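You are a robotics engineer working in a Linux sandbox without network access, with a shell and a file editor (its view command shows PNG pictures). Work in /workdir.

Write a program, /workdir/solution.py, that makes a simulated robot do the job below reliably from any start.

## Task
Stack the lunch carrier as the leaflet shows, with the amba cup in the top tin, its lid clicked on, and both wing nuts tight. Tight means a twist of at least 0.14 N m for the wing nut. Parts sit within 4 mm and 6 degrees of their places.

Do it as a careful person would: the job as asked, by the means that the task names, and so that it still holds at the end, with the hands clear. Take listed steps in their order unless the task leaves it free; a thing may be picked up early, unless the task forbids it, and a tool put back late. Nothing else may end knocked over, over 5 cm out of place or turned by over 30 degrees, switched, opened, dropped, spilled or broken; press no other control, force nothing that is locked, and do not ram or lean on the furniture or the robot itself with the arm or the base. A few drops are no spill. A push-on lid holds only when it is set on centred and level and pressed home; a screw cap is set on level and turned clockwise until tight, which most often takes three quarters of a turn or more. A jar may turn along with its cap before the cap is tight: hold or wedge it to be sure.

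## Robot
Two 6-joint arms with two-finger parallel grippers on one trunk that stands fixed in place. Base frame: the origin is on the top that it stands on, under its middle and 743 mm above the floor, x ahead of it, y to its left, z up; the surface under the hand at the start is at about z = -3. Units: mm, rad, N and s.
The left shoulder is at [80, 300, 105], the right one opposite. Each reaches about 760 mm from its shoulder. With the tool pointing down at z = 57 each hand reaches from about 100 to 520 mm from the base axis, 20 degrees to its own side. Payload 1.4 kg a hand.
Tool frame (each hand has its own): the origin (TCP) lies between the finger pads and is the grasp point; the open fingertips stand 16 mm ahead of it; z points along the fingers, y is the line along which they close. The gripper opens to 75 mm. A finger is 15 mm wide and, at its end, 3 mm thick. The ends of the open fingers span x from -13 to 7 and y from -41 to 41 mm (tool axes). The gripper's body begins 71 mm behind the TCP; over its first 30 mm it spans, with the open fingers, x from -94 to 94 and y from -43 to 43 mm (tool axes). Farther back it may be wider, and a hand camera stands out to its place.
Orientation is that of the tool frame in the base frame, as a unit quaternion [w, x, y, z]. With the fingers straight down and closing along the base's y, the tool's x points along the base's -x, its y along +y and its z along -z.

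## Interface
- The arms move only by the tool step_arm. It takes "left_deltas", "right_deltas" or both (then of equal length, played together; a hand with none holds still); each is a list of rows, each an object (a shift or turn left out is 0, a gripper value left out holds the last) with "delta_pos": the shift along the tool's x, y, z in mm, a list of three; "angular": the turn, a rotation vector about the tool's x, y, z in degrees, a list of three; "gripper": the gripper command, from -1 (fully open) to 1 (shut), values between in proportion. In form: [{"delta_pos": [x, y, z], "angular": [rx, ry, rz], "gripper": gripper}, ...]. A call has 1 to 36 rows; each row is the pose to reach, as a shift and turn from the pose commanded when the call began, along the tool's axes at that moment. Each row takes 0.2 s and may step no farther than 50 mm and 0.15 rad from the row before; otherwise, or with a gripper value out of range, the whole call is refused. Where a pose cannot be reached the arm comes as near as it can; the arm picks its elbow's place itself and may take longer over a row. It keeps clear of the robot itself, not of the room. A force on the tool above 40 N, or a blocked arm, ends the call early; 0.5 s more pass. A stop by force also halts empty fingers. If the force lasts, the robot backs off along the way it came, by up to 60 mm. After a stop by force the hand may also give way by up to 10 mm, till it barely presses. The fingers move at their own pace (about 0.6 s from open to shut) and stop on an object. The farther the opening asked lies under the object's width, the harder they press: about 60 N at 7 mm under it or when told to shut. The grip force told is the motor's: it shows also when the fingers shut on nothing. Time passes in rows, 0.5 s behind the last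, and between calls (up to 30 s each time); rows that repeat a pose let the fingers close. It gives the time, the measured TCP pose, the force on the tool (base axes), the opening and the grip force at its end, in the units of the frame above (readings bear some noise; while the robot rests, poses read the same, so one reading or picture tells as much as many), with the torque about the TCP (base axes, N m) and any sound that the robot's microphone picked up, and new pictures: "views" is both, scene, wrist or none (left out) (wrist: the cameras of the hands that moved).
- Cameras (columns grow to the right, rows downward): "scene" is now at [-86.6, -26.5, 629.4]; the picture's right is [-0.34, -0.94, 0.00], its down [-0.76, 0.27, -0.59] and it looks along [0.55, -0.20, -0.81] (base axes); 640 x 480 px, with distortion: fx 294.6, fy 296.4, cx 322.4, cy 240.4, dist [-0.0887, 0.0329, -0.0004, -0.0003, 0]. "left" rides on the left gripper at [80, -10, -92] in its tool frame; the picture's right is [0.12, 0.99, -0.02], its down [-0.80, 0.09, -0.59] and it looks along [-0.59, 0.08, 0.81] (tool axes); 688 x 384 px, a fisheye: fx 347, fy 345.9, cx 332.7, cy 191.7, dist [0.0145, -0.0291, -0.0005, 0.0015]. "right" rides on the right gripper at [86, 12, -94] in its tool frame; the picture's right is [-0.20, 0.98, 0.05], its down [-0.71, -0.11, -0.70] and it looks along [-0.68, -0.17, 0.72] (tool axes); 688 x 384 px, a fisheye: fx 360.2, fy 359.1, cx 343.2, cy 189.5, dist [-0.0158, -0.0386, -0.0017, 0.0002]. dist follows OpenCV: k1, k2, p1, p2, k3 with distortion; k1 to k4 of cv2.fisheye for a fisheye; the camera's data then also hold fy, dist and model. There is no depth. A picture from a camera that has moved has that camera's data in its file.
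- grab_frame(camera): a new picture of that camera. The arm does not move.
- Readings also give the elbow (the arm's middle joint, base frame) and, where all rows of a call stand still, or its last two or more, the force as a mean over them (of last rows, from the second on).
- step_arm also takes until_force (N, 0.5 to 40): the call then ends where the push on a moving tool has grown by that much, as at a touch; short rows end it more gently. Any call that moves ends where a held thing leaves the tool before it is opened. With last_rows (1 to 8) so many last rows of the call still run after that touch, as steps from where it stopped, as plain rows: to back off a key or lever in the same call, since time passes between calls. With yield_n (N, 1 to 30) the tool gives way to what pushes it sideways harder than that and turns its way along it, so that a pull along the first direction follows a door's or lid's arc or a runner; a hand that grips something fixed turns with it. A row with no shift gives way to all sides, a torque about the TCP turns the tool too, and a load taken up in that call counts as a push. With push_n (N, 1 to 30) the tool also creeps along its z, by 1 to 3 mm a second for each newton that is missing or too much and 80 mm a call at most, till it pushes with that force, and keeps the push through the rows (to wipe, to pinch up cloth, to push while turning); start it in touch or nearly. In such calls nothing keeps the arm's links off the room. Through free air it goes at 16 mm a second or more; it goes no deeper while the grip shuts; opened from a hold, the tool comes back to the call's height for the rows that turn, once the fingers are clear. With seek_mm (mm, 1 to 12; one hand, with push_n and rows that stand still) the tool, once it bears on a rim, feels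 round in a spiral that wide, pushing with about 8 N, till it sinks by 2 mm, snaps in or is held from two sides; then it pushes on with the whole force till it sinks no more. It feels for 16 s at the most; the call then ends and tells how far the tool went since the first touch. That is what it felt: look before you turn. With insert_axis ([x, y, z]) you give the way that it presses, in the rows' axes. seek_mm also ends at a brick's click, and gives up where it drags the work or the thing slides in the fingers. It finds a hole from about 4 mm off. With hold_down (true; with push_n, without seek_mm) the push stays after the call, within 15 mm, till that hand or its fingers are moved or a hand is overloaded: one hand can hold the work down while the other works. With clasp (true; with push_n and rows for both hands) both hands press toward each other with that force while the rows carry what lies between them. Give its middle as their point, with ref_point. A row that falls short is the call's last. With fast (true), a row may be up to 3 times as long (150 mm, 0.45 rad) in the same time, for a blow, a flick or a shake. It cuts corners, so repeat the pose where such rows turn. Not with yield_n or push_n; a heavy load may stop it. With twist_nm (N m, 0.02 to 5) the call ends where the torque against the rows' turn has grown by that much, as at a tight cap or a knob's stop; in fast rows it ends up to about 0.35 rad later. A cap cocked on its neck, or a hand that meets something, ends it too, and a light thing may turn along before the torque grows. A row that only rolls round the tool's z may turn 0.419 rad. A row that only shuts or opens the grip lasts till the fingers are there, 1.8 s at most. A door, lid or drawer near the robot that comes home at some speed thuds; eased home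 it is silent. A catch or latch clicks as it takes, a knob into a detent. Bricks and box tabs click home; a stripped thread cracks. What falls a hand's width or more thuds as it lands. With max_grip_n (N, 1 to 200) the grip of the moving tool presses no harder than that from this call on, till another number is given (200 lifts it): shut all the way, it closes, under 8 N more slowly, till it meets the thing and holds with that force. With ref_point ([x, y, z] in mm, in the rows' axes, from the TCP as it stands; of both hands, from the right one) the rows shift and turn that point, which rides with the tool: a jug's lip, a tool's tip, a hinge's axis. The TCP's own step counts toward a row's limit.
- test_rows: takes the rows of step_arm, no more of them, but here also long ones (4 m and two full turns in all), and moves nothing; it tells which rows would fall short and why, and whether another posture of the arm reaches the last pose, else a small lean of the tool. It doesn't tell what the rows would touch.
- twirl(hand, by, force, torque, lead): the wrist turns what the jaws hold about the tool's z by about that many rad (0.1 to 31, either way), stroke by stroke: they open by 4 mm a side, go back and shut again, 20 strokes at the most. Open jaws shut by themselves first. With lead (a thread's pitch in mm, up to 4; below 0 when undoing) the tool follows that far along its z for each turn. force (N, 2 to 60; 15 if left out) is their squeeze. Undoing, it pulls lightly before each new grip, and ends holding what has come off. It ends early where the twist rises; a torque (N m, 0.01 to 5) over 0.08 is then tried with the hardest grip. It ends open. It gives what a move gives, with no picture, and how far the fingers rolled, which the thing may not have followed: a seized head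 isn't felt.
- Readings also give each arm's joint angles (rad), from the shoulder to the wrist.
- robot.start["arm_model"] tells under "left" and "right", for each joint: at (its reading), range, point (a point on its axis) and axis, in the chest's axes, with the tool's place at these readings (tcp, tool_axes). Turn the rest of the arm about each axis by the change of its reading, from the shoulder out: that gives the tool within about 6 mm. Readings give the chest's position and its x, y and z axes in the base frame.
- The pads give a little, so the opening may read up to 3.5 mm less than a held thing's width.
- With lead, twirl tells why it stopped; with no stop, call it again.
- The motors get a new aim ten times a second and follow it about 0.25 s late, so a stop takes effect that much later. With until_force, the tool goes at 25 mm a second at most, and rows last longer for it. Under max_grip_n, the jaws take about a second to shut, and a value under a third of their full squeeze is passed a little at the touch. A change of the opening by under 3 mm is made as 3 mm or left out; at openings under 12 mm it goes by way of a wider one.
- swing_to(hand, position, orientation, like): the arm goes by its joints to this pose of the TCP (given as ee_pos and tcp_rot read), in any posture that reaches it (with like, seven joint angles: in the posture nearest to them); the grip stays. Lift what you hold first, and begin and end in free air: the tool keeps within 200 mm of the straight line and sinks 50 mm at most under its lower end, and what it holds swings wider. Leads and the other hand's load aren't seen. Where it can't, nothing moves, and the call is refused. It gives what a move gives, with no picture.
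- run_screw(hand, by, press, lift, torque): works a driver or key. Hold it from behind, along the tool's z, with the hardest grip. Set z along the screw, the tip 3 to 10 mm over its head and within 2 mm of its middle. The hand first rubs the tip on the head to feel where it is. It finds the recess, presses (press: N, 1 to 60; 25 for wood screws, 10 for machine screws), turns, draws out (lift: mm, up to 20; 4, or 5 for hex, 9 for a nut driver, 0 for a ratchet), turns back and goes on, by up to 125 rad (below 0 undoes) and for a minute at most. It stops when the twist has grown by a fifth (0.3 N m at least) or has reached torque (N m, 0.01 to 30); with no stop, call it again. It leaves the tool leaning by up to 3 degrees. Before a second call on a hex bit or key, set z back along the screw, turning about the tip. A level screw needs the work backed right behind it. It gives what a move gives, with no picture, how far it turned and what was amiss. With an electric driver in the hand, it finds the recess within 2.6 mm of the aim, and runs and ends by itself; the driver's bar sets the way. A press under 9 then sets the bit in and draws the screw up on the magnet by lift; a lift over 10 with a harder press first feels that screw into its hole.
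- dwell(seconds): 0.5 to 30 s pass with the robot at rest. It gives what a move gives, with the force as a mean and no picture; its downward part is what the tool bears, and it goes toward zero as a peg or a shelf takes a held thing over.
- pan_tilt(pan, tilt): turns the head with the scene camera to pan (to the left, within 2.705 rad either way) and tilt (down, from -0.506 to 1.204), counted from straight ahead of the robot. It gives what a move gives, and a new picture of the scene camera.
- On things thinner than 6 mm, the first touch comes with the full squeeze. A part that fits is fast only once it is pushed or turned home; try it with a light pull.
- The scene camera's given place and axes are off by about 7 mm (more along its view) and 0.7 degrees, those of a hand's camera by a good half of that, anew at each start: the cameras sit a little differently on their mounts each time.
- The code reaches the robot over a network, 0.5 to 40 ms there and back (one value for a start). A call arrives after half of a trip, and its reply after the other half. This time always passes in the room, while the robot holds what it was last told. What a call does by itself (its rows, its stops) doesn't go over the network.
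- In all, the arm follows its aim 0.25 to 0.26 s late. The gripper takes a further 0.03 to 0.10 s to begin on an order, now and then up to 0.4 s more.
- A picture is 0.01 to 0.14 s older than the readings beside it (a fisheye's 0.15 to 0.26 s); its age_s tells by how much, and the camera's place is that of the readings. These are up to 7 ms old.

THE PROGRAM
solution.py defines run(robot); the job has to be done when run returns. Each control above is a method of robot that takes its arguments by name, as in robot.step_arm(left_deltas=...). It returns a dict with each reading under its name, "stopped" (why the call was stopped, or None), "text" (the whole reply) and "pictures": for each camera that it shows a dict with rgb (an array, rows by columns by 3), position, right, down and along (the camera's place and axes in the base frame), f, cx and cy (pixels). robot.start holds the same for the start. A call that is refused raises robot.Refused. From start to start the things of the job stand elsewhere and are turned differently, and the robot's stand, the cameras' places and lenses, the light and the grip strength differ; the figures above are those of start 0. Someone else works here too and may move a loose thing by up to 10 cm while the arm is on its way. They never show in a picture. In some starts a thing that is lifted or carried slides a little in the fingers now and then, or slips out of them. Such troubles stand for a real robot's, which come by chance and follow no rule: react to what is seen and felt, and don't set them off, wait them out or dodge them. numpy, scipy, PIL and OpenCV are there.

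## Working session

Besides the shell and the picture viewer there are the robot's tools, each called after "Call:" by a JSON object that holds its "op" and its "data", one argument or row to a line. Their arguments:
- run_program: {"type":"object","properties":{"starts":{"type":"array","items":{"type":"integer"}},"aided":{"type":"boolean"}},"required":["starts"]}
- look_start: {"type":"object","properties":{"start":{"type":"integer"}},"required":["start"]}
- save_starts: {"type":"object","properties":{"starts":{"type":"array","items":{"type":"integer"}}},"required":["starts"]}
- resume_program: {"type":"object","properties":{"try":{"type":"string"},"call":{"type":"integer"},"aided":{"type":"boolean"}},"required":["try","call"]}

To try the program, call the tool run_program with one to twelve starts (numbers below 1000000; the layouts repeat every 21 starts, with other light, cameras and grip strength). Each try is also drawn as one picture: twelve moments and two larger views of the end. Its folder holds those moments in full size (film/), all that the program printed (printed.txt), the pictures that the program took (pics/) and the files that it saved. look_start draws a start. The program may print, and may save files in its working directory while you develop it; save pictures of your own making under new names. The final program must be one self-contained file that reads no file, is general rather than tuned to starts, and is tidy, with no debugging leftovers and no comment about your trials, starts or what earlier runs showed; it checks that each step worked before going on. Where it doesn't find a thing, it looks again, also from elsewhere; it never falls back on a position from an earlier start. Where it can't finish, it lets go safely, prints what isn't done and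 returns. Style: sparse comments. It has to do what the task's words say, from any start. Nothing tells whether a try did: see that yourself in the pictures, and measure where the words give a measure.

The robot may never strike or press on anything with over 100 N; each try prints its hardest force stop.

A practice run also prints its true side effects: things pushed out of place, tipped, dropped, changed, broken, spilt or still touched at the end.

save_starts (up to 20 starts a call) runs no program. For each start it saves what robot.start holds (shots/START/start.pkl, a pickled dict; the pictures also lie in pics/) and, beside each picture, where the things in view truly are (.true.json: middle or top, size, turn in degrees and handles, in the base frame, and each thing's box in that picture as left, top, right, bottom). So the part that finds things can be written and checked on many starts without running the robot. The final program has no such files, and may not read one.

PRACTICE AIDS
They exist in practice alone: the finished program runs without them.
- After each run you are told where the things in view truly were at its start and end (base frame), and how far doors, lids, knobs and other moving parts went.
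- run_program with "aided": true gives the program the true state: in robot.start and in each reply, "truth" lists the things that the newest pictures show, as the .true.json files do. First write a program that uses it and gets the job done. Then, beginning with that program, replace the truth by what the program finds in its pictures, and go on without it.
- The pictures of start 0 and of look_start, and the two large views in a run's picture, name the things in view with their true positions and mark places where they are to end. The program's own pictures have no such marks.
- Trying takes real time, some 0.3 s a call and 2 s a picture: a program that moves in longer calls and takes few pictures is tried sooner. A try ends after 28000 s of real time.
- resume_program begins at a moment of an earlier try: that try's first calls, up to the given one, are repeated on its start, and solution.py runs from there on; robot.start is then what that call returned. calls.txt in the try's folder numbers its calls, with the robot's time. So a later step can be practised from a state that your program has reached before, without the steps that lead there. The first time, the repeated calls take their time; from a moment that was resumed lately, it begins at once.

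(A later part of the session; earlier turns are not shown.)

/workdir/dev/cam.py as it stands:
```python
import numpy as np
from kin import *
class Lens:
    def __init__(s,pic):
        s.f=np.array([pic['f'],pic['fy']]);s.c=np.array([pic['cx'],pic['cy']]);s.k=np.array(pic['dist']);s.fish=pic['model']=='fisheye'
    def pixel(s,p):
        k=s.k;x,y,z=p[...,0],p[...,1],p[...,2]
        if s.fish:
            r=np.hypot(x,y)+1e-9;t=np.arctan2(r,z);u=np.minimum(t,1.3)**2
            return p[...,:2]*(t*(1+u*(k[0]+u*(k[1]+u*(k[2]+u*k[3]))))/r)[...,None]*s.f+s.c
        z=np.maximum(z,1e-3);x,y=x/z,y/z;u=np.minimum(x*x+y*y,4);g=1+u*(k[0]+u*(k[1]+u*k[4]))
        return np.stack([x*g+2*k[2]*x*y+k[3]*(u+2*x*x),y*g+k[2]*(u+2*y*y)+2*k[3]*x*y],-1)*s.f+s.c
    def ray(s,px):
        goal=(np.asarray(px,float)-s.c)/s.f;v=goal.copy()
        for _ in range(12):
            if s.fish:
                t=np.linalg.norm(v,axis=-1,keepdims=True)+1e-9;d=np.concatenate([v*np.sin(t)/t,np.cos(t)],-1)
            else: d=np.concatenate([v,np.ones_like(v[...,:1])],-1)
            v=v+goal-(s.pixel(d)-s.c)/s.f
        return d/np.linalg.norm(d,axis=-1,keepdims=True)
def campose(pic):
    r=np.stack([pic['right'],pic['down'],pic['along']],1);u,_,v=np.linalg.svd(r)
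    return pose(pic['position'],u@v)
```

```bash
cd /workdir; cat dev/synth.py
```

```text
import os;os.environ['OPENBLAS_NUM_THREADS']='1'
import sys,pickle,time
from geo import *
from cam import *
cv2.setNumThreads(1)
r0=np.random.default_rng(0)
def noise(n,s):
    x=np.fft.ifft2(np.fft.fft2(r0.normal(size=(n,n)))*np.exp(-(np.fft.fftfreq(n)[:,None]**2+np.fft.fftfreq(n)**2)*(2*np.pi*s)**2/2)).real;return (x/x.std()).astype(F4)
NZ=noise(512,2.5)
def look(tex,u,v):
    n=len(u);pad=-n%1000;f=lambda x:np.r_[x,np.zeros(pad)].astype(F4).reshape(-1,1000)
    o=cv2.remap(tex,f(u%tex.shape[1]),f(v%tex.shape[0]),cv2.INTER_LINEAR,borderMode=cv2.BORDER_WRAP);return o.reshape(n+pad,*tex.shape[2:])[:n]
def nz(P,s,sv=None): return look(NZ,(P[:,0]+.6*P[:,2])*8/s,(P[:,1]-.8*P[:,2])*8/(sv or s))
def grains():
    im=np.full((512,512),.25,F4)
    for _ in range(2600):
        p=r0.uniform(0,512,2);a=r0.uniform(0,3.2);d=np.array([np.cos(a),np.sin(a)])*13
        cv2.line(im,(p-d).astype(int),(p+d).astype(int),.2,9);cv2.line(im,(p-d).astype(int),(p+d).astype(int),r0.uniform(.6,1),5)
    return cv2.GaussianBlur(im,(0,0),1)
RICE=grains();HERE=os.path.dirname(os.path.abspath(__file__))
LEAF=[(cv2.imread(HERE+'/leaf1.png')[42:572,24:864,::-1].astype(F4)/255)**2.2,(cv2.imread(HERE+'/leaf2.png')[62:590,54:886,::-1].astype(F4)/255)**2.2]
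SH=[pickle.load(open(f'/workdir/shots/{s}/start.pkl','rb')) for s in range(21)]
CAMS=[{c:(Lens(d['pictures'][c]),None if c=='scene' else inv(fk(c,read_joints(c,d)))@campose(d['pictures'][c])) for c in('scene','left','right')} for d in SH];del SH
# albedo, metal, gloss
MAT=dict(red=((.33,.025,.035),0,.6),green=((.04,.17,.06),0,.6),blue=((.025,.09,.3),0,.6),cream=((.55,.5,.36),0,.6),rim=((.03,.033,.045),0,.9),inner=((.6,.6,.56),0,.4),
 food_red=((.25,.03,.02),0,.6),food_green=((.13,.06,.04),0,.9),food_blue=((.7,.66,.5),0,.1),food_cream=((.07,.13,.04),0,.2),steel=((.72,.72,.7),1,.6),dome=((.72,.72,.7),1,.6),rod=((.7,.68,.65),1,.9),thread=((.8,.8,.8),1,.5),
 dolma=((.06,.09,.03),0,.6),carrot=((.45,.17,.06),0,.5),okra=((.14,.16,.03),0,.5),raisin=((.07,.02,.02),0,.4),tomato=((.4,.03,.04),0,.5),cuke=((.25,.36,.1),0,.4),knob=((.025,.025,.028),0,.5),wood=((.36,.18,.08),0,.3),
 cupwall=((.55,.56,.55),.5,.5),amba=((.62,.22,.03),0,1.),yellow=((.9,.52,.03),0,.4),brass=((.85,.45,.1),1,.6),blockwood=((.38,.22,.08),0,.2),dark=((.045,.045,.05),0,.3),white=((.8,.8,.8),0,.3),board=((.6,.6,.58),0,.1),
 table=((.2,.1,.07),0,.3),side=((.1,.2,.15),0,.2),floor=((.5,.42,.38),0,.1),wall=((.55,.5,.38),0,0),post=((.05,.06,.08),0,.5),**{'c%d'%i:((.3,.3,.3),0,.4) for i in range(8)})
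def board(w,h):
    y=.59*h;P=[Hull([[x,yy+d,z] for x in(-w/2,w/2) for yy,z in((0,0),(y,h)) for d in(0,3)],'board'),Hull([[x,yy,z] for x in(-w*.4,w*.4) for yy,z in((12,0),(y*.7+5,h*.7),(195,0))],'inner')]
    K=[('corner',[s*w/2,yy,z],[[s*(w/2-a),yy+.59*b*u-.3,z+b*u] for a,b in((3,3),(12,3),(3,12))],30) for s in(1,-1) for yy,z,u in((0,0,1),(y,h,-1))]
    return P,K,[('board',np.linspace([-w/2,-.3,.5],[w/2,-.3,.5],100),3)]
def tilt(rng,s): return turn(rng.normal(size=3)*s*[1,1,0])
def scene(rng):
    U=rng.uniform;k=U(.91,1.04);z0=U(-10,1);cams=CAMS[rng.integers(21)];TH=[];spots=[(60,300,90),(60,-300,90),(-60,0,60)];pos={}
    bw=U(395,440);B=pose([U(480,600),U(-300,350),z0],rot(2,-np.pi/2+rng.normal()*.25));spots+=[(*apply(B,[x,90,0])[:2],115) for x in(-150,0,150)]
    cen=np.array([U(220,420),U(-250,250)]);spread=rng.choice([130,200,300])
    def spot(r):
        for i in range(500):
            p=cen+rng.normal(size=2)*(spread*(1+i/100) if pos else 10+i)*[.7,1]
            if -20<p[0]<700 and abs(p[1])<800 and all(np.hypot(p[0]-x,p[1]-y)>r+s for x,y,s in spots): break
        spots.append((*p,r));return pose([*p,z0],rot(2,U(0,6.3)))
    up=lambda z:pose([0,0,z*k]);jig=lambda s:pose(rng.normal(size=3)*s*[1,1,0])
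    pos['frame']=Fr=spot(70);order=TINS+['cup','cap','lid','handle','nut0','nut1'];stage=int(rng.choice(11,p=[.3,.08,.06,.08,.07,.07,.05,.08,.09,.08,.04]))
    seat={n:Fr@up(6+43*i) for i,n in enumerate(TINS)};seat.update(cup=Fr@up(141),cap=Fr@up(160.6),lid=Fr@up(178),handle=Fr@up(208))
    for i in(0,1): seat['nut%d'%i]=Fr@pose([(1-2*i)*67*k,0,U(212,220)*k],rot(2,U(0,6.3)))
    for n in order[:stage]: pos[n]=seat[n]@jig(.1 if 'nut' in n else .5)
    for n in order[stage:]+['block']:
        pos[n]=spot(dict(cup=24,cap=26,nut0=17,nut1=17,block=50,lid=56).get(n,66))
        if 'nut' in n:
            if rng.random()<.15 and stage<5: pos[n]=pos['cap']@pose([U(-18,18),U(-18,18),9.4*k],rot(2,U(0,6.3)))
            pos[n]=pos[n]@(up(6.5)@pose(r=rot(0,np.pi/2+(rng.random()<.3)*U(0,.45))@rot(2,(rng.random()<.3)*U(-.35,.35)))@up(-8) if rng.random()<.85 else np.eye(4) if rng.random()<.7 else up(18.4)@pose(r=rot(0,np.pi)))
        if n=='block': pos[n]=pos[n]@(up(11) if rng.random()<.5 else up(22)@pose(r=rot(0,np.pi/2)))
    # the working hand: about to grasp, or carrying
    n=order[min(stage,9)] if rng.random()<.75 else rng.choice(order[min(stage,9):]+['frame','nut1']);mode=rng.choice(['near','carry','seat'],p=[.3,.2,.5]);hands={}
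    if n=='frame' or stage==10: mode='near'
    if mode=='carry': pos[n]=pose([U(150,500),U(-400,400),U(5,300)],tilt(rng,.08 if 'nut' not in n else .8)@rot(2,U(0,6.3)))
    if mode=='seat':
        lift=(220.7-31-(6+43*TINS.index(n))+rng.normal()*12+8 if rng.random()<.75 else U(0,130)) if n in TINS else abs(rng.normal())*22+(8 if 'nut' in n or n=='handle' else 0)
        pos[n]=seat[n]@up(max(lift,0))@jig(rng.choice([.7,4]))@pose(r=tilt(rng,.05)@rot(2,rng.normal()*.04))
    for it in range(300):
        h=('left','right')[rng.integers(2)];flip=pose(r=rot(2,np.pi*rng.integers(2)));l=U(.2,1.);gap=75
        if n in TINS: Gp=flip@pose(r=rot(2,rng.normal()*.25))@pose([0,rng.choice([-1,1])*54.5*k,(46-U(-3,5))*k],aim(0,l));gap=3
        elif n=='handle':
            Gp=flip@(pose([0,U(-15,15),46*k],aim(np.pi/2,l)) if rng.random()<.6 else pose([U(25,50),0,13],aim(np.pi*rng.integers(2),l)));gap=15.5*k
        elif 'nut' in n:
            Gp=flip@(pose([0,0,15*k],aim(np.pi/2,U(.2,1.4)))@pose([U(-3,3),0,-U(7,13)]));gap=31.5*k
            if rng.random()<.25: Gp=flip@pose([U(-12,12),0,15*k],aim(0,l))@pose([0,0,-U(8,14)]);gap=3
        else: z,gap=dict(cup=(U(22,32),42),cap=(U(13,17),49),lid=(U(28,35),26),frame=(U(60,230),6))[n];gap*=k;Gp=pose(r=rot(2,U(0,6.3)))@pose([0,0,z*k],aim(0,U(0,.8)))
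        Tl=pos[n]@Gp
        if mode=='near' or rng.random()<.1: Tl=pose(UP*abs(rng.normal())*rng.choice([8,40,80])+rng.normal(size=3)*[6,6,1])@Tl;gap=min(75,gap+U(8,50))
        q=ik(h,Tl)
        if joint_room(q)>0 and apply(Tl,[95,0,-95])[2]>z0+12: hands[h]=(q,gap);break
    focus=apply(pos[n],[0,0,dict(frame=U(0,220)).get(n,35 if n in TINS else 10)])
    if n in TINS+['handle'] and rng.random()<.5: focus=apply(pos[n],[rng.choice([-60,60]),0,25])
    work=list(hands)
    for h in SIDE:
        if h in hands: continue
        hands[h]=(ik(h,pose([300,400*SIDE[h],240],aim(.3*SIDE[h],.6))),75)
        for it in range(400):
            R=aim(np.arctan2(*(focus-arm_base(h))[1::-1])+rng.normal()*.5,U(-.1,1.2),U(-1.8,1.8));M=cams[h][1];a=R@M[:3,:3]@(rng.normal(size=3)*[.25,.12,0]+[0,-.22,1])
            Tl=pose(focus-a/np.linalg.norm(a)*U(120,260+it)-R@M[:3,3],R);q=ik(h,Tl);tips=apply(Tl,[[0,0,16],[90,0,-95],[-44,0,-100]])
            if joint_room(q)>0 and tips[:,2].min()>z0+25 and np.linalg.norm(tips-focus,axis=1).min()>45 and (tips[:,2].min()>230 or np.linalg.norm(tips[:,:2]-Fr[:2,3],axis=1).min()>70): hands[h]=(q,rng.choice([75,75,0,U(0,75)]));break
    cam='scene' if rng.random()<.25 else rng.choice(['left','right']);lens,M=cams[cam]
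    if cam=='scene':
        pan=np.arctan2(focus[1],focus[0]+80)+rng.normal()*.4;T=pose([-85,0,625],rot(2,pan)@rot(1,U(.7,1.2))@np.array([[0,0,1],[-1,0,0],[0,-1,0.]]))
        if rng.random()<.6:
            for h in SIDE: hands[h]=(np.nan_to_num(ik(h,pose([U(200,380),U(250,520)*SIDE[h],U(110,150)],aim(0,.2))),nan=-.3),75)
    else: T=fk(cam,hands[cam][0])@M
    for nn,Tn in pos.items(): TH.append(Thing(nn,build(nn.rstrip('01'),rng),Tn,k))
    for h,(q,gap) in hands.items(): TH+=[Thing('hand',hand_model(gap,cams[h][1],h==cam),fk(h,q)),Thing('arm',arm_model(h,q),np.eye(4))]
    TH.append(Thing('board',board(bw,bw*.632),B));TH[-1].w=bw
    TH.append(Thing('post',([cyl((-62,0,0),(-62,0,25),48,'post'),cyl((-62,0,25),(-62,0,55),34,'dark'),cyl((-62,0,0),(-110,0,540),17,'post')],[],[]),np.eye(4)))
    W=pose([U(250,330),cen[1]*.6,z0],rot(2,rng.normal()*.25));TH.append(Thing('table',([box((-U(400,480),-U(720,850),-35),(U(430,520),U(720,850),0),'table')],[],[]),W))
    for s in(1,-1):
        P=[box((-350,-300,-30),(350,300,0),'side')]
        for i in range(14):
            p=np.array([U(-300,300),U(-250,250),0]);e=np.exp(rng.normal(size=3)*.7)*18;m=rng.choice(['c%d'%rng.integers(8),'c%d'%rng.integers(8),'steel','brass','blockwood','inner'])
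            P.append(box(-e*[1,1,0],e,m,pose(p,rot(2,U(0,3)))) if rng.random()<.5 else cyl(p,p+[0,0,e[2]*2],e[0]*.6,m))
        TH.append(Thing('side',(P,[],[]),W@pose([U(0,300),s*U(1150,1350),U(-50,50)],rot(2,rng.normal()*.2))))
    return TH,lens,T,z0,W
def render(rng,TH,lens,T,z0,W):
    U=rng.uniform;H,Wd=(384,688) if lens.fish else (480,640);mats={n:i for i,n in enumerate(MAT)};o=T[:3,3]
    if not hasattr(lens,'grid'): lens.grid=lens.ray(np.stack(np.meshgrid(np.arange(0,Wd+8,8.),np.arange(0,H+8,8.)),-1)).astype(F4)
    def rays(u,v):
        d=look(np.pad(lens.grid,((1,1),(1,1),(0,0)),mode='reflect',reflect_type='odd'),u*0+u/8+1,v/8+1) if False else None
        x=np.clip(u/8,0,lens.grid.shape[1]-1.001);y=np.clip(v/8,0,lens.grid.shape[0]-1.001);i=x.astype(int);j=y.astype(int);a=(u/8-i).astype(F4)[:,None];b=(v/8-j).astype(F4)[:,None];g=lens.grid.reshape(-1,3);n=lens.grid.shape[1];i=i+j*n
        d=(g.take(i,0)*(1-a)+g.take(i+1,0)*a)*(1-b)+(g.take(i+n,0)*(1-a)+g.take(i+n+1,0)*a)*b;return (d/np.sqrt(np.einsum('ij,ij->i',d,d))[:,None])@T[:3,:3].T.astype(F4)
    AL=np.array([m[0] for m in MAT.values()]);ME=np.array([m[1] for m in MAT.values()],F4);GL=(np.array([m[2] for m in MAT.values()])*U(.4,1.5,len(MAT))).astype(F4)
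    AL=AL*np.exp(rng.normal(size=(len(AL),1))*.15+rng.normal(size=AL.shape)*np.where(AL.std(1,keepdims=True)>.04,.13,.03));M=mats
    AL[M['table']]=U(.09,.36)*np.array([1,(g:=U(.42,.8)),g*U(.12,.9)]);AL[M['side']]=U(.02,.3,3);AL[M['wall']]*=np.exp(rng.normal(size=3)*.1)
    for i in range(8): AL[M['c%d'%i]]=U(0,1,3)**2*.8
    AL=AL.astype(F4);wall,tab=AL[M['wall']],AL[M['table']]
    lobes=[(aim(U(0,6.3),U(0,1.35))[:,2]*-1,rng.choice([4,10,30]),U(.3,3.5)) for _ in range(rng.integers(1,4))];sky=U(.15,.9);amb=U(.45,1);sun=lobes[0][0].astype(F4);sunI=U(0,.6);hz=U(.03,.25)
    def env(R,sharp):
        z=R[:,2:];a=1/(1+np.exp(-np.clip(z/hz,-20,20)));b=np.clip((z-.45)*2.5,0,1);e=(tab*.8*(1-a)+a*(wall*.65*(1-b)+b*F4(sky*.6)))*(1+sharp[:,None]*.22*look(NZ,R[:,0]*25+R[:,2]*9,R[:,1]*25)[:,None])
        for d,kk,I in lobes: e=e+(np.exp(kk*(R@d.astype(F4)-1))*F4(I))[:,None]
        return np.maximum(e,0)
    low=[(t.world(t.c),t.k*dict(cup=21,cap=24,block=35,frame=58,lid=55,handle=22).get(t.name,9 if 'nut' in t.name else 56),dict(frame=3,cap=5,lid=4,handle=14,cup=11).get(t.name,6 if 'nut' in t.name else 16)) for t in TH[:12] if t.T[2,3]<z0+25]
    ao=U(.25,.75);tw=rot(2,rng.choice([0,np.pi/2])+rng.normal()*.1).astype(F4);tp=U(25,70);tc=U(.1,.42);off=U(0,999,3).astype(F4);leaf=LEAF[rng.integers(2)];bd=[t for t in TH if t.name=='board'][0];lid=[t for t in TH if t.name=='lid'][0];wx=U(520,650);rough=U(0,.25);bump=U(0,.05);streak=U(0,.25)
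    def shade(D):
        Z,N,TI,MI,SI=cast(TH,o,D,mats);j=np.nonzero(TI<0)[0];d=D[j]@W[:3,:3].astype(F4);oo=apply(inv(W),o)
        with np.errstate(all='ignore'): t=np.maximum((np.array([wx,2200,2000])-oo).astype(F4)/d,(np.array([-2000,-2200,-740])-oo).astype(F4)/d)
        ax=t.argmin(1);Z[j]=np.clip(t.min(1),10,5000);N[j]=-np.eye(3,dtype=F4)[ax]*np.sign(d);MI[j]=np.where((ax==2)&(d[:,2]<0),M['floor'],M['wall']);SI[j]=ax
        P=o.astype(F4)+Z[:,None]*D;A=AL[MI];Q=P+off;S=lambda *n:np.nonzero(np.isin(MI,[M[x] for x in n]) if len(n)>1 else MI==M[n[0]])[0]
        j=S('table','side')
        if len(j):
            q=Q[j]@W[:3,:3].astype(F4)@tw;f=np.exp(tc*(nz(q,tp,tp*14)+.6*np.sin(q[:,0]*6.28/tp+1.2*nz(q,120,300)))+.07*nz(q,5,45)+.04*nz(q,14));x,y=P[j,0],P[j,1]
            for c,r,w in low: f*=1-ao/(1+(np.maximum(np.hypot(x-F4(c[0]),y-F4(c[1]))-F4(r),0)/w)**2)
            A[j]*=f[:,None];N[j,:2]+=bump*np.c_[nz(q,4,18),nz(q+50,8,18)]
        j=S('floor')
        if len(j): n=nz(Q[j],22);A[j]*=np.exp(-np.clip(n-.9,0,1)*3+.2*nz(Q[j],12))[:,None]*(1+.06*nz(Q[j]+77,30)[:,None]*F4([1,-1,-1]))
        j=S('wall')
        if len(j): A[j]*=np.exp(.06*nz(Q[j],130)+np.clip(nz(Q[j],2600)-1,0,.04)*35*(Z[j]>1200))[:,None]
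        j=S('board')
        if len(j): p=apply(bd.Ti,P[j]);A[j]*=look(leaf,np.clip(p[:,0]/bd.w+.5,0,.998)*leaf.shape[1],np.clip(1-p[:,2]/bd.w/.632,0,.998)*leaf.shape[0])*1.6
        j=S('food_blue')
        if len(j): A[j]*=look(RICE,Q[j,0]*4,Q[j,1]*4)[:,None]
        j=S('food_cream','dolma','okra')
        if len(j): A[j]*=np.exp(.55*nz(Q[j],6))[:,None]
        j=S('wood','blockwood','dark','white','cupwall')
        if len(j): A[j]*=np.exp(.12*nz(Q[j],9,40))[:,None]
        j=S('inner','cream','red','green','blue','cupwall')
        if len(j): q=Q[j]*F4([1,1,.15]);A[j]*=(np.exp(streak*nz(q,25)+streak*.3*nz(q,5))*np.where(MI[j]==M['inner'],.7,1))[:,None]
        j=S('dome')
        if len(j): p=apply(lid.Ti,P[j]);n=np.c_[p[:,:2]*(.0025+.1/np.hypot(p[:,0],p[:,1])[:,None]),np.ones(len(j))];N[j]=n@lid.T[:3,:3].T
        j=S('rod','thread')
        if len(j): N[j,2]+=np.where(MI[j]==M['thread'],.6*np.sin(P[j,2]*6)*np.clip(2-Z[j]/100,0,1)+.5,rough*np.sin(P[j,2]*.6+N[j,0]*2+N[j,1]*2))
        N/=np.sqrt(np.einsum('ij,ij->i',N,N))[:,None]+1e-9;cs=np.clip(-np.einsum('ij,ij->i',N,D),0,1);R=D+2*cs[:,None]*N;g=GL[MI];me=ME[MI][:,None];E=env(R,g)
        dif=(amb*(.68+.32*N[:,2])+sunI*np.maximum(N@sun,0))[:,None]*F4(.75)
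        c=A*(dif*(1-me*F4(U0)) +E*me*F4(U0))+E*((1-me[:,0])*g*(.03+.5*(1-cs)**5))[:,None]
        return c,SI
    U0=U(.7,1);u,v=[x.ravel() for x in np.meshgrid(np.arange(Wd,dtype=F4),np.arange(H,dtype=F4))];D0=rays(u,v);c,SI=shade(D0);SI=SI.reshape(H,Wd)
    e=np.zeros((H,Wd),bool);a=SI[1:]!=SI[:-1];e[1:]|=a;e[:-1]|=a;a=SI[:,1:]!=SI[:,:-1];e[:,1:]|=a;e[:,:-1]|=a;j=np.nonzero(e.ravel())[0]
    sub=np.array([[.125,.375],[-.375,.125],[-.125,-.375],[.375,-.125]],F4)*1.1
    c2,_=shade(rays((u[j]+sub[:,:1]).ravel(),(v[j]+sub[:,1:]).ravel()));c[j]=(np.minimum(c2,1.5).reshape(4,-1,3).sum(0)+np.minimum(c[j],1.5))/5
    cz=(D0@T[:3,2].astype(F4)).reshape(H,Wd,1);c=np.nan_to_num(c).reshape(H,Wd,3).astype(F4)*np.clip(cz,.1,1)**F4(U(0,1))
    if lens.fish: c*=np.clip((cz-np.cos(U(.98,1.06)))*150,0,1)
    c=c*F4(U(.07,.2)/max(c.mean(),.01))**F4(.7)
    return (255*np.clip(c,0,1)**(1/2.2)).astype(np.uint8)
def make(seed):
    rng=np.random.default_rng(seed);TH,lens,T,z0,W=scene(rng);im=render(rng,TH,lens,T,z0,W)
    return (im,*labels(TH,lens,T,im.shape[:2]))
def draw(im,K,C):
    im=im[...,::-1].copy()
    for c in C[C[:,3]>0][::2]: cv2.circle(im,c[1:3].round().astype(int),0,[(0,255,0),(255,255,0),(255,0,255)][int(c[0])%3])
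    for k in K[K[:,3]>.1]:
        p=k[1:3].round().astype(int);cv2.circle(im,p,2,(0,255,255) if k[3]>.35 else (0,0,255),-1);cv2.putText(im,POINTS[int(k[0])][:5],p+3,0,.33,(255,255,255))
    return im
if __name__=='__main__':
    if len(sys.argv)==2:
        from mont import mont
        t=time.time();o=[make(int(sys.argv[1])+i) for i in range(12)];print((time.time()-t)/12);mont([draw(*x)[:400] if i%2 else x[0][:400,:,::-1] for i,x in enumerate(o)],3,'../m1.png',.85)
    else:
        os.makedirs('/workdir/data/syn',exist_ok=True)
        for s in range(int(sys.argv[1]),int(sys.argv[2])):
            try: im,K,C=make(s)
            except Exception as e: print(s,repr(e));continue
            np.save(f'/workdir/data/syn/{s}.npy',im);pickle.dump((K,C),open(f'/workdir/data/syn/{s}.lab','wb'))
```

```bash
cd /workdir; cat dev/devlib.py dev/exp_close.py dev/armfit.py dev/gauge.py dev/mont.py dev/sfm.py
```

```text
import sys,pickle,time,json
from kin import *
np.set_printoptions(precision=2,suppress=True,linewidth=170)
OTHER={'left':'right','right':'left'}
def seg(a,b,n,r): return [list(np.array(a)+(np.array(b)-np.array(a))*t)+[r] for t in np.linspace(0,1,n)]
HAND=np.array(sum([seg((-3,s*38,8),(-15,s*45,-60),5,14) for s in(1,-1)],[])+seg((-3,0,8),(-15,0,-60),5,14)+
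   seg((-44,0,-90),(-44,0,-166),3,45)+[[-30,35,-80,35],[-30,-35,-80,35]]+seg((10,0,-100),(82,0,-100),3,30))
LINK=[np.array(seg((0,0,60),(0,0,264),5,45)),np.array(seg((0,0,60),(245,0,60),6,42)),np.array([[30,0,-40,45.],[40,0,-74,40]])]
def spheres(h,q):
    L=links(h,q)
    P=[apply(L[i],LINK[i][:,:3]) for i in range(3)]+[apply(L[4],HAND[:,:3])]
    return np.concatenate(P,-2),np.concatenate([l[:,3] for l in LINK]+[HAND[:,3]])
def boxdist(P,c,yaw,size):
    d=np.abs((P-c)@rot(2,yaw))-np.array(size)/2
    return np.linalg.norm(np.maximum(d,0),axis=-1)+np.minimum(d.max(-1),0)
class Dev:
    def __init__(s,robot):
        s.robot=robot;s.last=robot.start;s.things={};s.log=[];s.shots=[]
        s.cmd={h:fk(h,read_joints(h,robot.start)) for h in SIDE};s.q={};s.grip={h:-1 for h in SIDE}
        s.take(robot.start)
    def take(s,r):
        if 'left_ee_pos' in r:
            s.last=r
            for h in SIDE: s.q[h]=read_joints(h,r)
        tr=r.get('truth') or []
        if tr: s.rawtruth=tr
        for c,pic in (r.get('pictures') or {}).items():
            s.shots.append(dict(cam=c,pic=pic,q=dict(s.q),gap={h:s.last[h+'_finger_gap'] for h in SIDE},truth=tr,cmd=dict(s.cmd),t=s.last['t'],head=s.last['head pan, tilt']))
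        if isinstance(tr,dict): tr=sum([v if isinstance(v,list) else v['things'] for v in tr.values()],[])
        nuts=[t for t in tr if t['name']=='wing nut']
        for t in tr:
            if t['name']!='wing nut': s.things[t['name']]=t
        for t in nuts:
            old=[k for k in('nut0','nut1') if k in s.things]
            d=[np.linalg.norm(np.subtract(s.things[k]['centre'],t['centre'])) for k in old]
            k=old[int(np.argmin(d))] if d and (min(d)<10 or len(old)==2) else 'nut%d'%len(old)
            s.things[k]=t
        return r
    def clear(s,h,q,skip=()):
        P,r=spheres(h,q);z0=s.things['carrier frame']['foot_top_z'][0]
        d=P[...,2]-z0
        for n,t in s.things.items():
            if n in skip: continue
            sz=list(t['size'])
            if t['tilt']>45: sz=[sz[0],max(sz[1:]),max(sz[1:])]
            d=np.minimum(d,boxdist(P,t['centre'],np.radians(t['yaw']),sz))
        d=np.minimum(d,np.hypot(P[...,0]+40,P[...,1])-70)
        d=np.minimum(d,np.maximum(760-P[...,0],0))
        Po,ro=spheres(OTHER[h],s.q[OTHER[h]])
        d=np.minimum(d,(np.linalg.norm(P[...,None,:]-Po,axis=-1)-ro).min(-1)-15)
        for hh in SIDE:
            b=boxdist(P,arm_base(hh)*[1,1,.5],0,[130,130,200])
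            if hh==h: b[...,:12]=1e3
            d=np.minimum(d,b)
        return (d-r).min(-1)
    def plan(s,h,goal,margin=25,rng=np.random.default_rng(0)):
        a=s.q[h];m=min(margin,s.clear(h,a)-1,s.clear(h,goal)-1)
        def ok(p,q):
            n=int(np.abs(q-p).max()/.04)+2;Q=np.linspace(p,q,n)
            need=np.minimum(margin,m+100*np.minimum(np.abs(Q-a).max(1),np.abs(Q-goal).max(1)))
            return (s.clear(h,Q)>=need).all()
        if ok(a,goal): return [a,goal]
        T=[[(a,-1)],[(goal,-1)]]
        for it in range(1500):
            A,B=T[it%2],T[1-it%2]
            x=np.clip((a,goal)[rng.integers(2)]+rng.normal(size=6)*rng.choice([.3,.8]),JOINT_LOW+.1,JOINT_HIGH-.1);x[2]=max(x[2],-.9)
            i=np.argmin([np.abs(n[0]-x).sum() for n in A]);p=A[i][0];x=p+(x-p)*min(1,.6/np.abs(x-p).max())
            if not ok(p,x): continue
            A.append((x,i));j=np.argmin([np.abs(n[0]-x).sum() for n in B])
            if ok(x,B[j][0]):
                def tr(X,k):
                    o=[]
                    while k>=0: o.append(X[k][0]);k=X[k][1]
                    return o
                path=tr(A,len(A)-1)[::-1]+tr(B,j)
                if it%2: path=path[::-1]
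                out=[path[0]];k=0
                while k<len(path)-1:
                    k=next(n for n in range(len(path)-1,k,-1) if n==k+1 or ok(path[k],path[n]));out.append(path[k])
                return out
    def rows(s,h,poses,grip=None,**kw):
        P=[];A=s.cmd[h]
        for T in poses:
            w=turn_vector(T[:3,:3]@A[:3,:3].T);d=T[:3,3]-A[:3,3];n=int(max(np.linalg.norm(d)/48,np.linalg.norm(w)/.145))+1
            P+=[pose(A[:3,3]+d*k/n,turn(w*k/n)@A[:3,:3]) for k in range(1,n+1)];A=T
        poses=P
        for i in range(0,len(poses),36):
            part=poses[i:i+36];rows=[]
            for T in part:
                D=inv(s.cmd[h])@T
                rows.append(dict(delta_pos=D[:3,3].tolist(),angular=np.degrees(turn_vector(D[:3,:3])).tolist()))
                if grip is not None: rows[-1]['gripper']=grip
            k=dict(kw)
            if i+36<len(poses): k.pop('views',None)
            q0=s.q[h]
            r=s.robot.step_arm(**{h+'_deltas':rows},**k)
            s.cmd[h]=part[-1];s.take(r)
            s.log.append(dict(h=h,q0=q0,cmd=ik(h,np.array(part)),q=s.q[h],f=r[h+'_contact_force'],m=r[h+'_moment'],stopped=r['stopped'],t=r['t']))
            extra=[l for l in r['text'].split('\n') if not l.startswith(('t:','left_','right_','chest','head','left joints','right joints'))]
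            if extra: print('  !',extra)
            if r['stopped']:
                s.cmd[h]=fk(h,s.q[h]);break
        return r
    def jpath(s,h,path,mm=35,rad=.12):
        Q=np.concatenate([np.linspace(a,b,int(np.abs(b-a).max()/.004)+2) for a,b in zip(path,path[1:])]);T=fk(h,Q)
        d=np.maximum(np.linalg.norm(np.diff(T[:,:3,3],axis=0),axis=1)/mm,np.linalg.norm(turn_vector(T[1:,:3,:3]@T[:-1,:3,:3].transpose(0,2,1)),axis=1)/rad)
        d=np.maximum(d,np.abs(np.diff(Q,axis=0)).max(1)/.16)
        c=np.r_[0,np.cumsum(d)];n=int(c[-1])+1
        return list(T[np.minimum(np.searchsorted(c,np.arange(1,n+1)*c[-1]/n-1e-9),len(T)-1)])
    def goq(s,h,goal,margin=25,**kw):
        p=s.plan(h,goal,margin)
        if p is None: print('no path');return None
        p[0]=ik(h,s.cmd[h]);P=s.jpath(h,p)
        return s.rows(h,P+P[-1:],**kw)
    def line(s,h,T,mm=20,rad=.08,hold=1,**kw):
        A=s.cmd[h];w=turn_vector(T[:3,:3]@A[:3,:3].T);d=T[:3,3]-A[:3,3]
        n=int(max(np.linalg.norm(d)/mm,np.linalg.norm(w)/rad))+1
        P=[pose(A[:3,3]+d*k/n,turn(w*k/n)@A[:3,:3]) for k in range(1,n+1)]
        return s.rows(h,P+P[-1:]*hold,**kw)
    def grab(s,c): return s.take(s.robot.grab_frame(camera=c))
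    def save(s):
        for x in s.shots: x['pic']=dict(x['pic'])
        pickle.dump(dict(log=s.log,shots=s.shots,things=s.things),open('data.pkl','wb'))
from devlib import *
from armfit import grav
def run(robot):
    D=Dev(robot);cal=pickle.load(open('/workdir/runs/004_start0/cal.pkl','rb'));rng=np.random.default_rng(1)
    def tq(h,T):
        q=ik(h,T);return q-cal[h]['J'][:,0]-cal[h]['J'][:,1]*grav(h,q)
    def lookpose(h,c,eye,want=None,margin=8):
        # tool poses whose camera is at eye and sees c in the free part of the picture
        z=(c-eye)/np.linalg.norm(c-eye);x=np.cross(z,[.01,0,1]);x/=np.linalg.norm(x);R=np.stack([x,np.cross(z,x),z],1)
        n=600;R=R@rot(2,rng.uniform(-np.pi,np.pi,n))@rot(0,rng.uniform(-.35,-.12,n))@rot(1,rng.uniform(-.3,.3,n))
        T=pose(eye,R)@inv(cal[h]['M']);q=ik(h,T);ok=joint_room(q)>.14
        if not ok.any(): return None
        T,q=T[ok],q[ok];cl=D.clear(h,q);k=np.argmax(np.minimum(cl,20)-np.abs(q-D.q[h]).sum(1))
        return tq(h,T[k]) if cl[k]>margin else None
    def look(h,c,dist,az,el,tag):
        eye=c+dist*np.array([np.cos(az)*np.cos(el),np.sin(az)*np.cos(el),np.sin(el)]);q=lookpose(h,c,eye)
        if q is None: return False
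        if D.goq(h,q,views='wrist') is None: return False
        D.shots[-1]['tag']=tag;return True
    for pan in(-.7,.5): D.take(robot.pan_tilt(pan=pan,tilt=.9))
    D.goq('right',ik('right',pose([300,-380,260],aim(0,.7))))
    for roll,g in((0,-1),(0,1),(np.pi/2,-1),(np.pi/2,1),(-np.pi/2,1)):
        T=pose([290,120,310],aim(-.7,.9,roll));D.goq('left',tq('left',T),grip=g)
        c=apply(T,[0,0,-60]);y=aim(-.7,.9)[:,1]
        for dist in(230,260,300):
            q=lookpose('right',c,c-y*dist+[-20,-20,0])
            if q is not None: break
        if q is not None: D.goq('right',q,views='wrist',grip=-1);D.shots[-1]['tag']='hand'
    D.goq('left',ik('left',pose([300,380,260],aim(0,.7))),grip=-1)
    for h,n,off,dist in(('right','nut0',0,90),('right','nut1',0,90),('right','amba cup',0,100),('right','yellow cup lid',0,100),('right','steel carrier lid',0,140),('right','carrier handle',0,160),('right','carrier frame',-95,170),('right','carrier frame',95,100),('left','cream salad tin',0,150),('left','green dolma tin',0,150)):
        t=D.things[n];c=np.array(t['centre'],float)+[0,0,off]
        if off>0: c+=rot(2,np.radians(t['yaw']))@[-63,0,0]
        for el in(.12,.25,.5,.8,1.1,1.45):
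            for k in range(60):
                if look(h,c,dist+k*1.5,rng.uniform(-np.pi,np.pi),el+k*.002,n): break
    D.save()
import sys,pickle
from cam import *
from scipy.optimize import least_squares
np.set_printoptions(precision=1,suppress=True,linewidth=170)
def axes(h,q):
    L=links(h,q);A=np.stack([np.broadcast_to(UP,L[0][...,:3,1].shape),L[0][...,:3,1],L[0][...,:3,1],L[0][...,:3,1],L[3][...,:3,0],L[3][...,:3,2]],-2)
    P=np.stack([np.broadcast_to(arm_base(h),L[0][...,:3,3].shape)]+[L[i][...,:3,3] for i in(0,1,2,3,3)],-2)
    return L,A,P
def grav(h,q):
    L,A,P=axes(h,q);tau=np.zeros(q.shape)
    for link,last,m,c in((0,1,1.4,(0,0,130)),(1,2,1.0,(120,0,55)),(2,3,.47,(20,0,-55)),(3,4,.4,(0,0,-35)),(4,5,.7,(-35,0,-90))):
        x=L[link][...,:3,:3]@np.array(c,float)+L[link][...,:3,3]
        t=(np.cross(x[...,None,:]-P,[0,0,-9.81e-3*m])*A).sum(-1);t[...,last+1:]=0;tau+=t
    return tau
def load(run,h,minc=40):
    d=pickle.load(open(run+'/data.pkl','rb'));f=pickle.load(open(run+'/sfm.pkl','rb'));S=d['shots']
    I=[i for i,s in enumerate(S) if s['cam']==h and f['cnt'][i]>minc]
    q=np.array([S[i]['q'][h] for i in I]);cmd=np.array([ik(h,S[i]['cmd'][h]) for i in I])
    M=inv(fk(h,q))@np.array([campose(S[i]['pic']) for i in I])
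    return dict(q=q,cmd=cmd,M=M[0],T=f['T'][I],info=np.array([f['info'][i] for i in I]),I=I,Ms=M)
if __name__=='__main__':
  for run in sys.argv[1:]:
    D={h:load(run,h) for h in SIDE}
    def feats(h,use):
        q=D[h]['q'];g=grav(h,q)
        F=dict(c=np.ones_like(q),g=g,sg=np.tanh(g/.05),d=np.clip((D[h]['cmd']-q)/.012,-1,1),lin=q,s=np.sin(q),co=np.cos(q))
        return np.stack([F[u] for u in use],-1)
    for use in(['c'],['c','g'],['c','g','d'],['c','g','sg','d'],['c','g','lin','d'],['c','g','sg','lin','d'],['c','g','sg','s','co','d']):
        F={h:feats(h,use) for h in SIDE};n=6*len(use)+12
        def res(x,raw=False):
            out=[]
            for k,h in enumerate(SIDE):
                p=x[1+k*n:1+(k+1)*n];dq=(F[h]*p[12:].reshape(6,-1)).sum(-1)*1e-3
                b=pose(arm_base(h));T=b@pose(p[:3],turn(p[3:6]*1e-3))@inv(b)@fk(h,D[h]['q']+dq)@D[h]['M']@pose(p[6:9],turn(p[9:12]*1e-3))
                Tm=D[h]['T'];out.append(np.c_[Tm[:,:3,3]*(1+x[0]*1e-3)-T[:,:3,3],turn_vector(Tm[:,:3,:3]@T[:,:3,:3].transpose(0,2,1))*1e3])
            if raw: return out
            return np.r_[(np.concatenate(out)/[1,1,1,3,3,3]).ravel(),x[0]/20,np.concatenate([x[1+k*n:1+(k+1)*n]/np.r_[[8]*3,[8]*3,[4]*3,[7]*3,[40]*(n-12)] for k in range(2)])]
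        s=least_squares(res,np.zeros(1+2*n),loss='soft_l1');o=res(s.x,True)
        print(run,use,'cost %.0f'%s.cost,[(len(r),np.median(np.abs(r),0)*1.48) for r in o])
        if use in (['c','g','sg','d'],['c','g','sg','lin','d']):
            for k in range(2): p=s.x[1+k*n:1+(k+1)*n];print(p[:12],s.x[0].round(1));print(p[12:].reshape(6,-1).T)
# align the sfm frame with the base frame through the arm model
import sys,pickle
from armfit import *
run=sys.argv[1];D={h:load(run,h) for h in SIDE};f=pickle.load(open(run+'/sfm.pkl','rb'))
F={h:np.stack([np.ones_like(D[h]['q']),grav(h,D[h]['q']),np.clip((D[h]['cmd']-D[h]['q'])/.012,-1,1)],-1) for h in SIDE};n=24
def G(x,T):
    T=T.copy();T[:,:3,3]*=1+x[0]*1e-3;return pose(x[1:4],turn(x[4:7]*1e-3))@T
def res(x,raw=False):
    out=[]
    for k,h in enumerate(SIDE):
        p=x[7+k*n:7+(k+1)*n];dq=(F[h]*p[6:].reshape(6,-1)).sum(-1)*1e-3
        T=fk(h,D[h]['q']+dq)@D[h]['M']@pose(p[:3],turn(p[3:6]*1e-3));Tm=G(x,D[h]['T'])
        out.append(np.c_[Tm[:,:3,3]-T[:,:3,3],turn_vector(Tm[:,:3,:3]@T[:,:3,:3].transpose(0,2,1))*1e3])
    if raw: return out
    return np.r_[(np.concatenate(out)/[1,1,1,5,5,5]).ravel(),x[7:]/np.tile(np.r_[[4]*3,[7]*3,[40]*18],2)]
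s=least_squares(res,np.zeros(7+2*n),loss='soft_l1');print(s.x[:7],[np.median(np.abs(r),0)*1.48 for r in res(s.x,True)])
for k in range(2): print(s.x[7+k*n:13+k*n],s.x[13+k*n:7+(k+1)*n].reshape(6,3).T.ravel())
f['Tg']=G(s.x,f['T']);pickle.dump(f,open(run+'/sfm.pkl','wb'))
pickle.dump({h:dict(M=D[h]['M']@pose(s.x[7+k*n:10+k*n],turn(s.x[10+k*n:13+k*n]*1e-3)),J=s.x[13+k*n:7+(k+1)*n].reshape(6,3)*1e-3) for k,h in enumerate(SIDE)},open(run+'/cal.pkl','wb'))
import sys,cv2,numpy as np
def mont(ims,cols,out,scale=1.0):
    ims=[cv2.resize(i,None,fx=scale,fy=scale,interpolation=cv2.INTER_CUBIC if scale>1 else cv2.INTER_AREA) for i in ims]
    h=max(i.shape[0] for i in ims);w=max(i.shape[1] for i in ims)
    M=np.zeros((h*((len(ims)+cols-1)//cols),w*cols,3),np.uint8)
    for k,i in enumerate(ims): M[k//cols*h:k//cols*h+i.shape[0],k%cols*w:k%cols*w+i.shape[1]]=i
    cv2.imwrite(out,M)
if __name__=='__main__':
    cols=int(sys.argv[1]);scale=float(sys.argv[2]);ims=[]
    for f in sys.argv[3:]:
        i=cv2.imread(f)
        if 'scene' not in f and i.shape[1]==688: i=i[::-1,::-1].copy()
        cv2.putText(i,f.split('/')[-1][:-4],(4,14),0,.5,(0,255,255),1);ims.append(i)
    mont(ims,cols,'/workdir/m1.png',scale)
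import sys,pickle,cv2,time
from cam import *
import scipy.sparse as sp, scipy.sparse.linalg as spl
np.set_printoptions(precision=2,suppress=True,linewidth=170)
run=sys.argv[1];d=pickle.load(open(run+'/data.pkl','rb'));S=d['shots'];N=len(S)
sift=cv2.SIFT_create(1500,contrastThreshold=.012,enable_precise_upscale=True)
L=[Lens(s['pic']) for s in S];T0=np.array([campose(s['pic']) for s in S]);K=[];De=[];B=[]
for s,l in zip(S,L):
    g=cv2.cvtColor(s['pic']['rgb'],cv2.COLOR_RGB2GRAY);g=(255*(g/255.)**.7).astype(np.uint8)
    m=(cv2.erode((g>6).astype(np.uint8),np.ones((15,15)))>0).astype(np.uint8)
    k,de=sift.detectAndCompute(g,m);p=np.array([x.pt for x in k]);de=np.sqrt(de/de.sum(1,keepdims=True))
    K.append(p);De.append(de);B.append(l.ray(p))
pairs=[]
for i in range(N):
  for j in range(i):
    if T0[i,:3,2]@T0[j,:3,2]<0: continue
    c=De[i]@De[j].T;a=c.argmax(1);best=c[np.arange(len(a)),a];mut=c.argmax(0)[a]==np.arange(len(a));c[np.arange(len(a)),a]=0
    ok=mut&(np.sqrt(np.maximum(2-2*best,0))<.78*np.sqrt(np.maximum(2-2*c.max(1),0)));ii=np.nonzero(ok)[0];jj=a[ok]
    u=B[i][ii]@T0[i,:3,:3].T;v=B[j][jj]@T0[j,:3,:3].T;b=T0[j,:3,3]-T0[i,:3,3]
    if np.linalg.norm(b)<30: continue
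    n=np.cross(u,b);n/=np.linalg.norm(n,axis=1,keepdims=True);ok=(np.abs((n*v).sum(1))<.2)&(np.linalg.norm(K[i][ii]-K[j][jj],axis=1)>6)&(B[i][ii,2]>.3)&(B[j][jj,2]>.3)
    ii,jj=ii[ok],jj[ok]
    if len(ii)<14: continue
    x=B[i][ii,:2]/B[i][ii,2:];y=B[j][jj,:2]/B[j][jj,2:]
    E,m=cv2.findEssentialMat(x,y,np.eye(3),cv2.RANSAC,.999,.004)
    if E is None or m.sum()<13: continue
    m=m.ravel()>0;pairs.append((i,j,ii[m],jj[m]))
print('pairs',len(pairs))
par={}
def find(x):
    while par.setdefault(x,x)!=x: par[x]=par[par[x]];x=par[x]
    return x
for i,j,ii,jj in pairs:
    for a,b in zip(ii,jj): par[find((i,a))]=find((j,b))
tr={}
for x in list(par): tr.setdefault(find(x),[]).append(x)
tr=[t for t in tr.values() if len(t)>=3 and len({x[0] for x in t})==len(t)]
ci=np.array([x[0] for t in tr for x in t]);pi=np.array([k for k,t in enumerate(tr) for x in t]);ob=np.array([B[i][a] for t in tr for i,a in t])
def tri(T):
    u=(T[ci,:3,:3]@ob[...,None])[...,0];M=np.eye(3)-u[:,:,None]*u[:,None];A=np.zeros((len(tr),3,3));b=np.zeros((len(tr),3))
    np.add.at(A,pi,M);np.add.at(b,pi,(M@T[ci,:3,3:])[...,0]);return np.linalg.solve(A+1e-9*np.eye(3),b[...,None])[...,0]
T=T0.copy();e1=np.cross(ob,[0,1,.01]);e1/=np.linalg.norm(e1,axis=1,keepdims=True);EE=np.stack([e1,np.cross(ob,e1)],1)
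def hat(v): return np.cross(np.eye(3),v[...,None,:])
for it in range(60):
    if it<30 and it%3==0: X=tri(T)
    pc=((X[pi]-T[ci,:3,3])[:,None]@T[ci,:3,:3])[:,0];dist=np.linalg.norm(pc,axis=1,keepdims=True);u=pc/dist
    r=(EE@u[...,None])[...,0]*350;sc=max(.5,20*.85**it);w=1/(1+(r*r).sum(1)/sc**2)*((u*ob).sum(1)>.9)*(dist[:,0]>60)/max(.4,sc/2)**2
    G=EE@(np.eye(3)-u[:,:,None]*u[:,None])/dist[...,None]*350;GX=G@T[ci,:3,:3].transpose(0,2,1)
    J=np.concatenate([-GX,GX@hat(X[pi]-T[ci,:3,3]),GX],2)*np.sqrt(w)[:,None,None]
    cols=np.concatenate([ci[:,None]*6+np.arange(6),6*N+pi[:,None]*3+np.arange(3)],1)
    Js=sp.csr_matrix((J.ravel(),(np.repeat(np.arange(2*len(ci)),9),np.repeat(cols,2,0).ravel())),shape=(2*len(ci),6*N+3*len(tr)))
    dp=np.c_[T[:,:3,3]-T0[:,:3,3],turn_vector(T[:,:3,:3]@T0[:,:3,:3].transpose(0,2,1))]
    W=np.array([[1/10**2]*3+[1/(.015 if s['cam']=='scene' else .07)**2]*3 for s in S])
    H=(Js.T@Js).tocsr();g=Js.T@(r*np.sqrt(w)[:,None]).ravel();g[:6*N]+=(W*dp).ravel()
    V=np.zeros((len(tr),3,3));np.add.at(V,pi,J[:,:,6:].transpose(0,2,1)@J[:,:,6:]);Vi=np.linalg.inv(V*(1+1e-4*np.eye(3))+1e-6*np.eye(3))
    Vi=sp.bsr_matrix((Vi,np.arange(len(tr)),np.arange(len(tr)+1)));Wm=H[:6*N,6*N:]
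    Sch=H[:6*N,:6*N].toarray()+np.diag(W.ravel())-(Wm@Vi@Wm.T).toarray()
    dc=-np.linalg.solve(Sch,g[:6*N]-Wm@(Vi@g[6*N:]));dx=-Vi@(g[6*N:]+Wm.T@dc)
    dc=dc.reshape(N,6);T[:,:3,3]+=dc[:,:3];T[:,:3,:3]=turn(dc[:,3:])@T[:,:3,:3];X=X+dx.reshape(-1,3)
good=np.linalg.norm(r,axis=1)<1.2;cnt=np.bincount(ci,good,N)
print('tracks',len(tr),'median',np.median(np.linalg.norm(r,axis=1)),'good',good.mean(),'cams>25',(cnt>25).sum())
pickle.dump(dict(T=T,cnt=cnt,X=X,info=[Sch[6*i:6*i+6,6*i:6*i+6] for i in range(N)],ci=ci[good],pi=pi[good],ob=ob[good]),open(run+'/sfm.pkl','wb'))
if len(sys.argv)>2:
  for i in range(N):
    if cnt[i]>40: print(i,S[i]['cam'],int(cnt[i]),dp[i,:3].round(1),np.degrees(dp[i,3:]).round(1))
```

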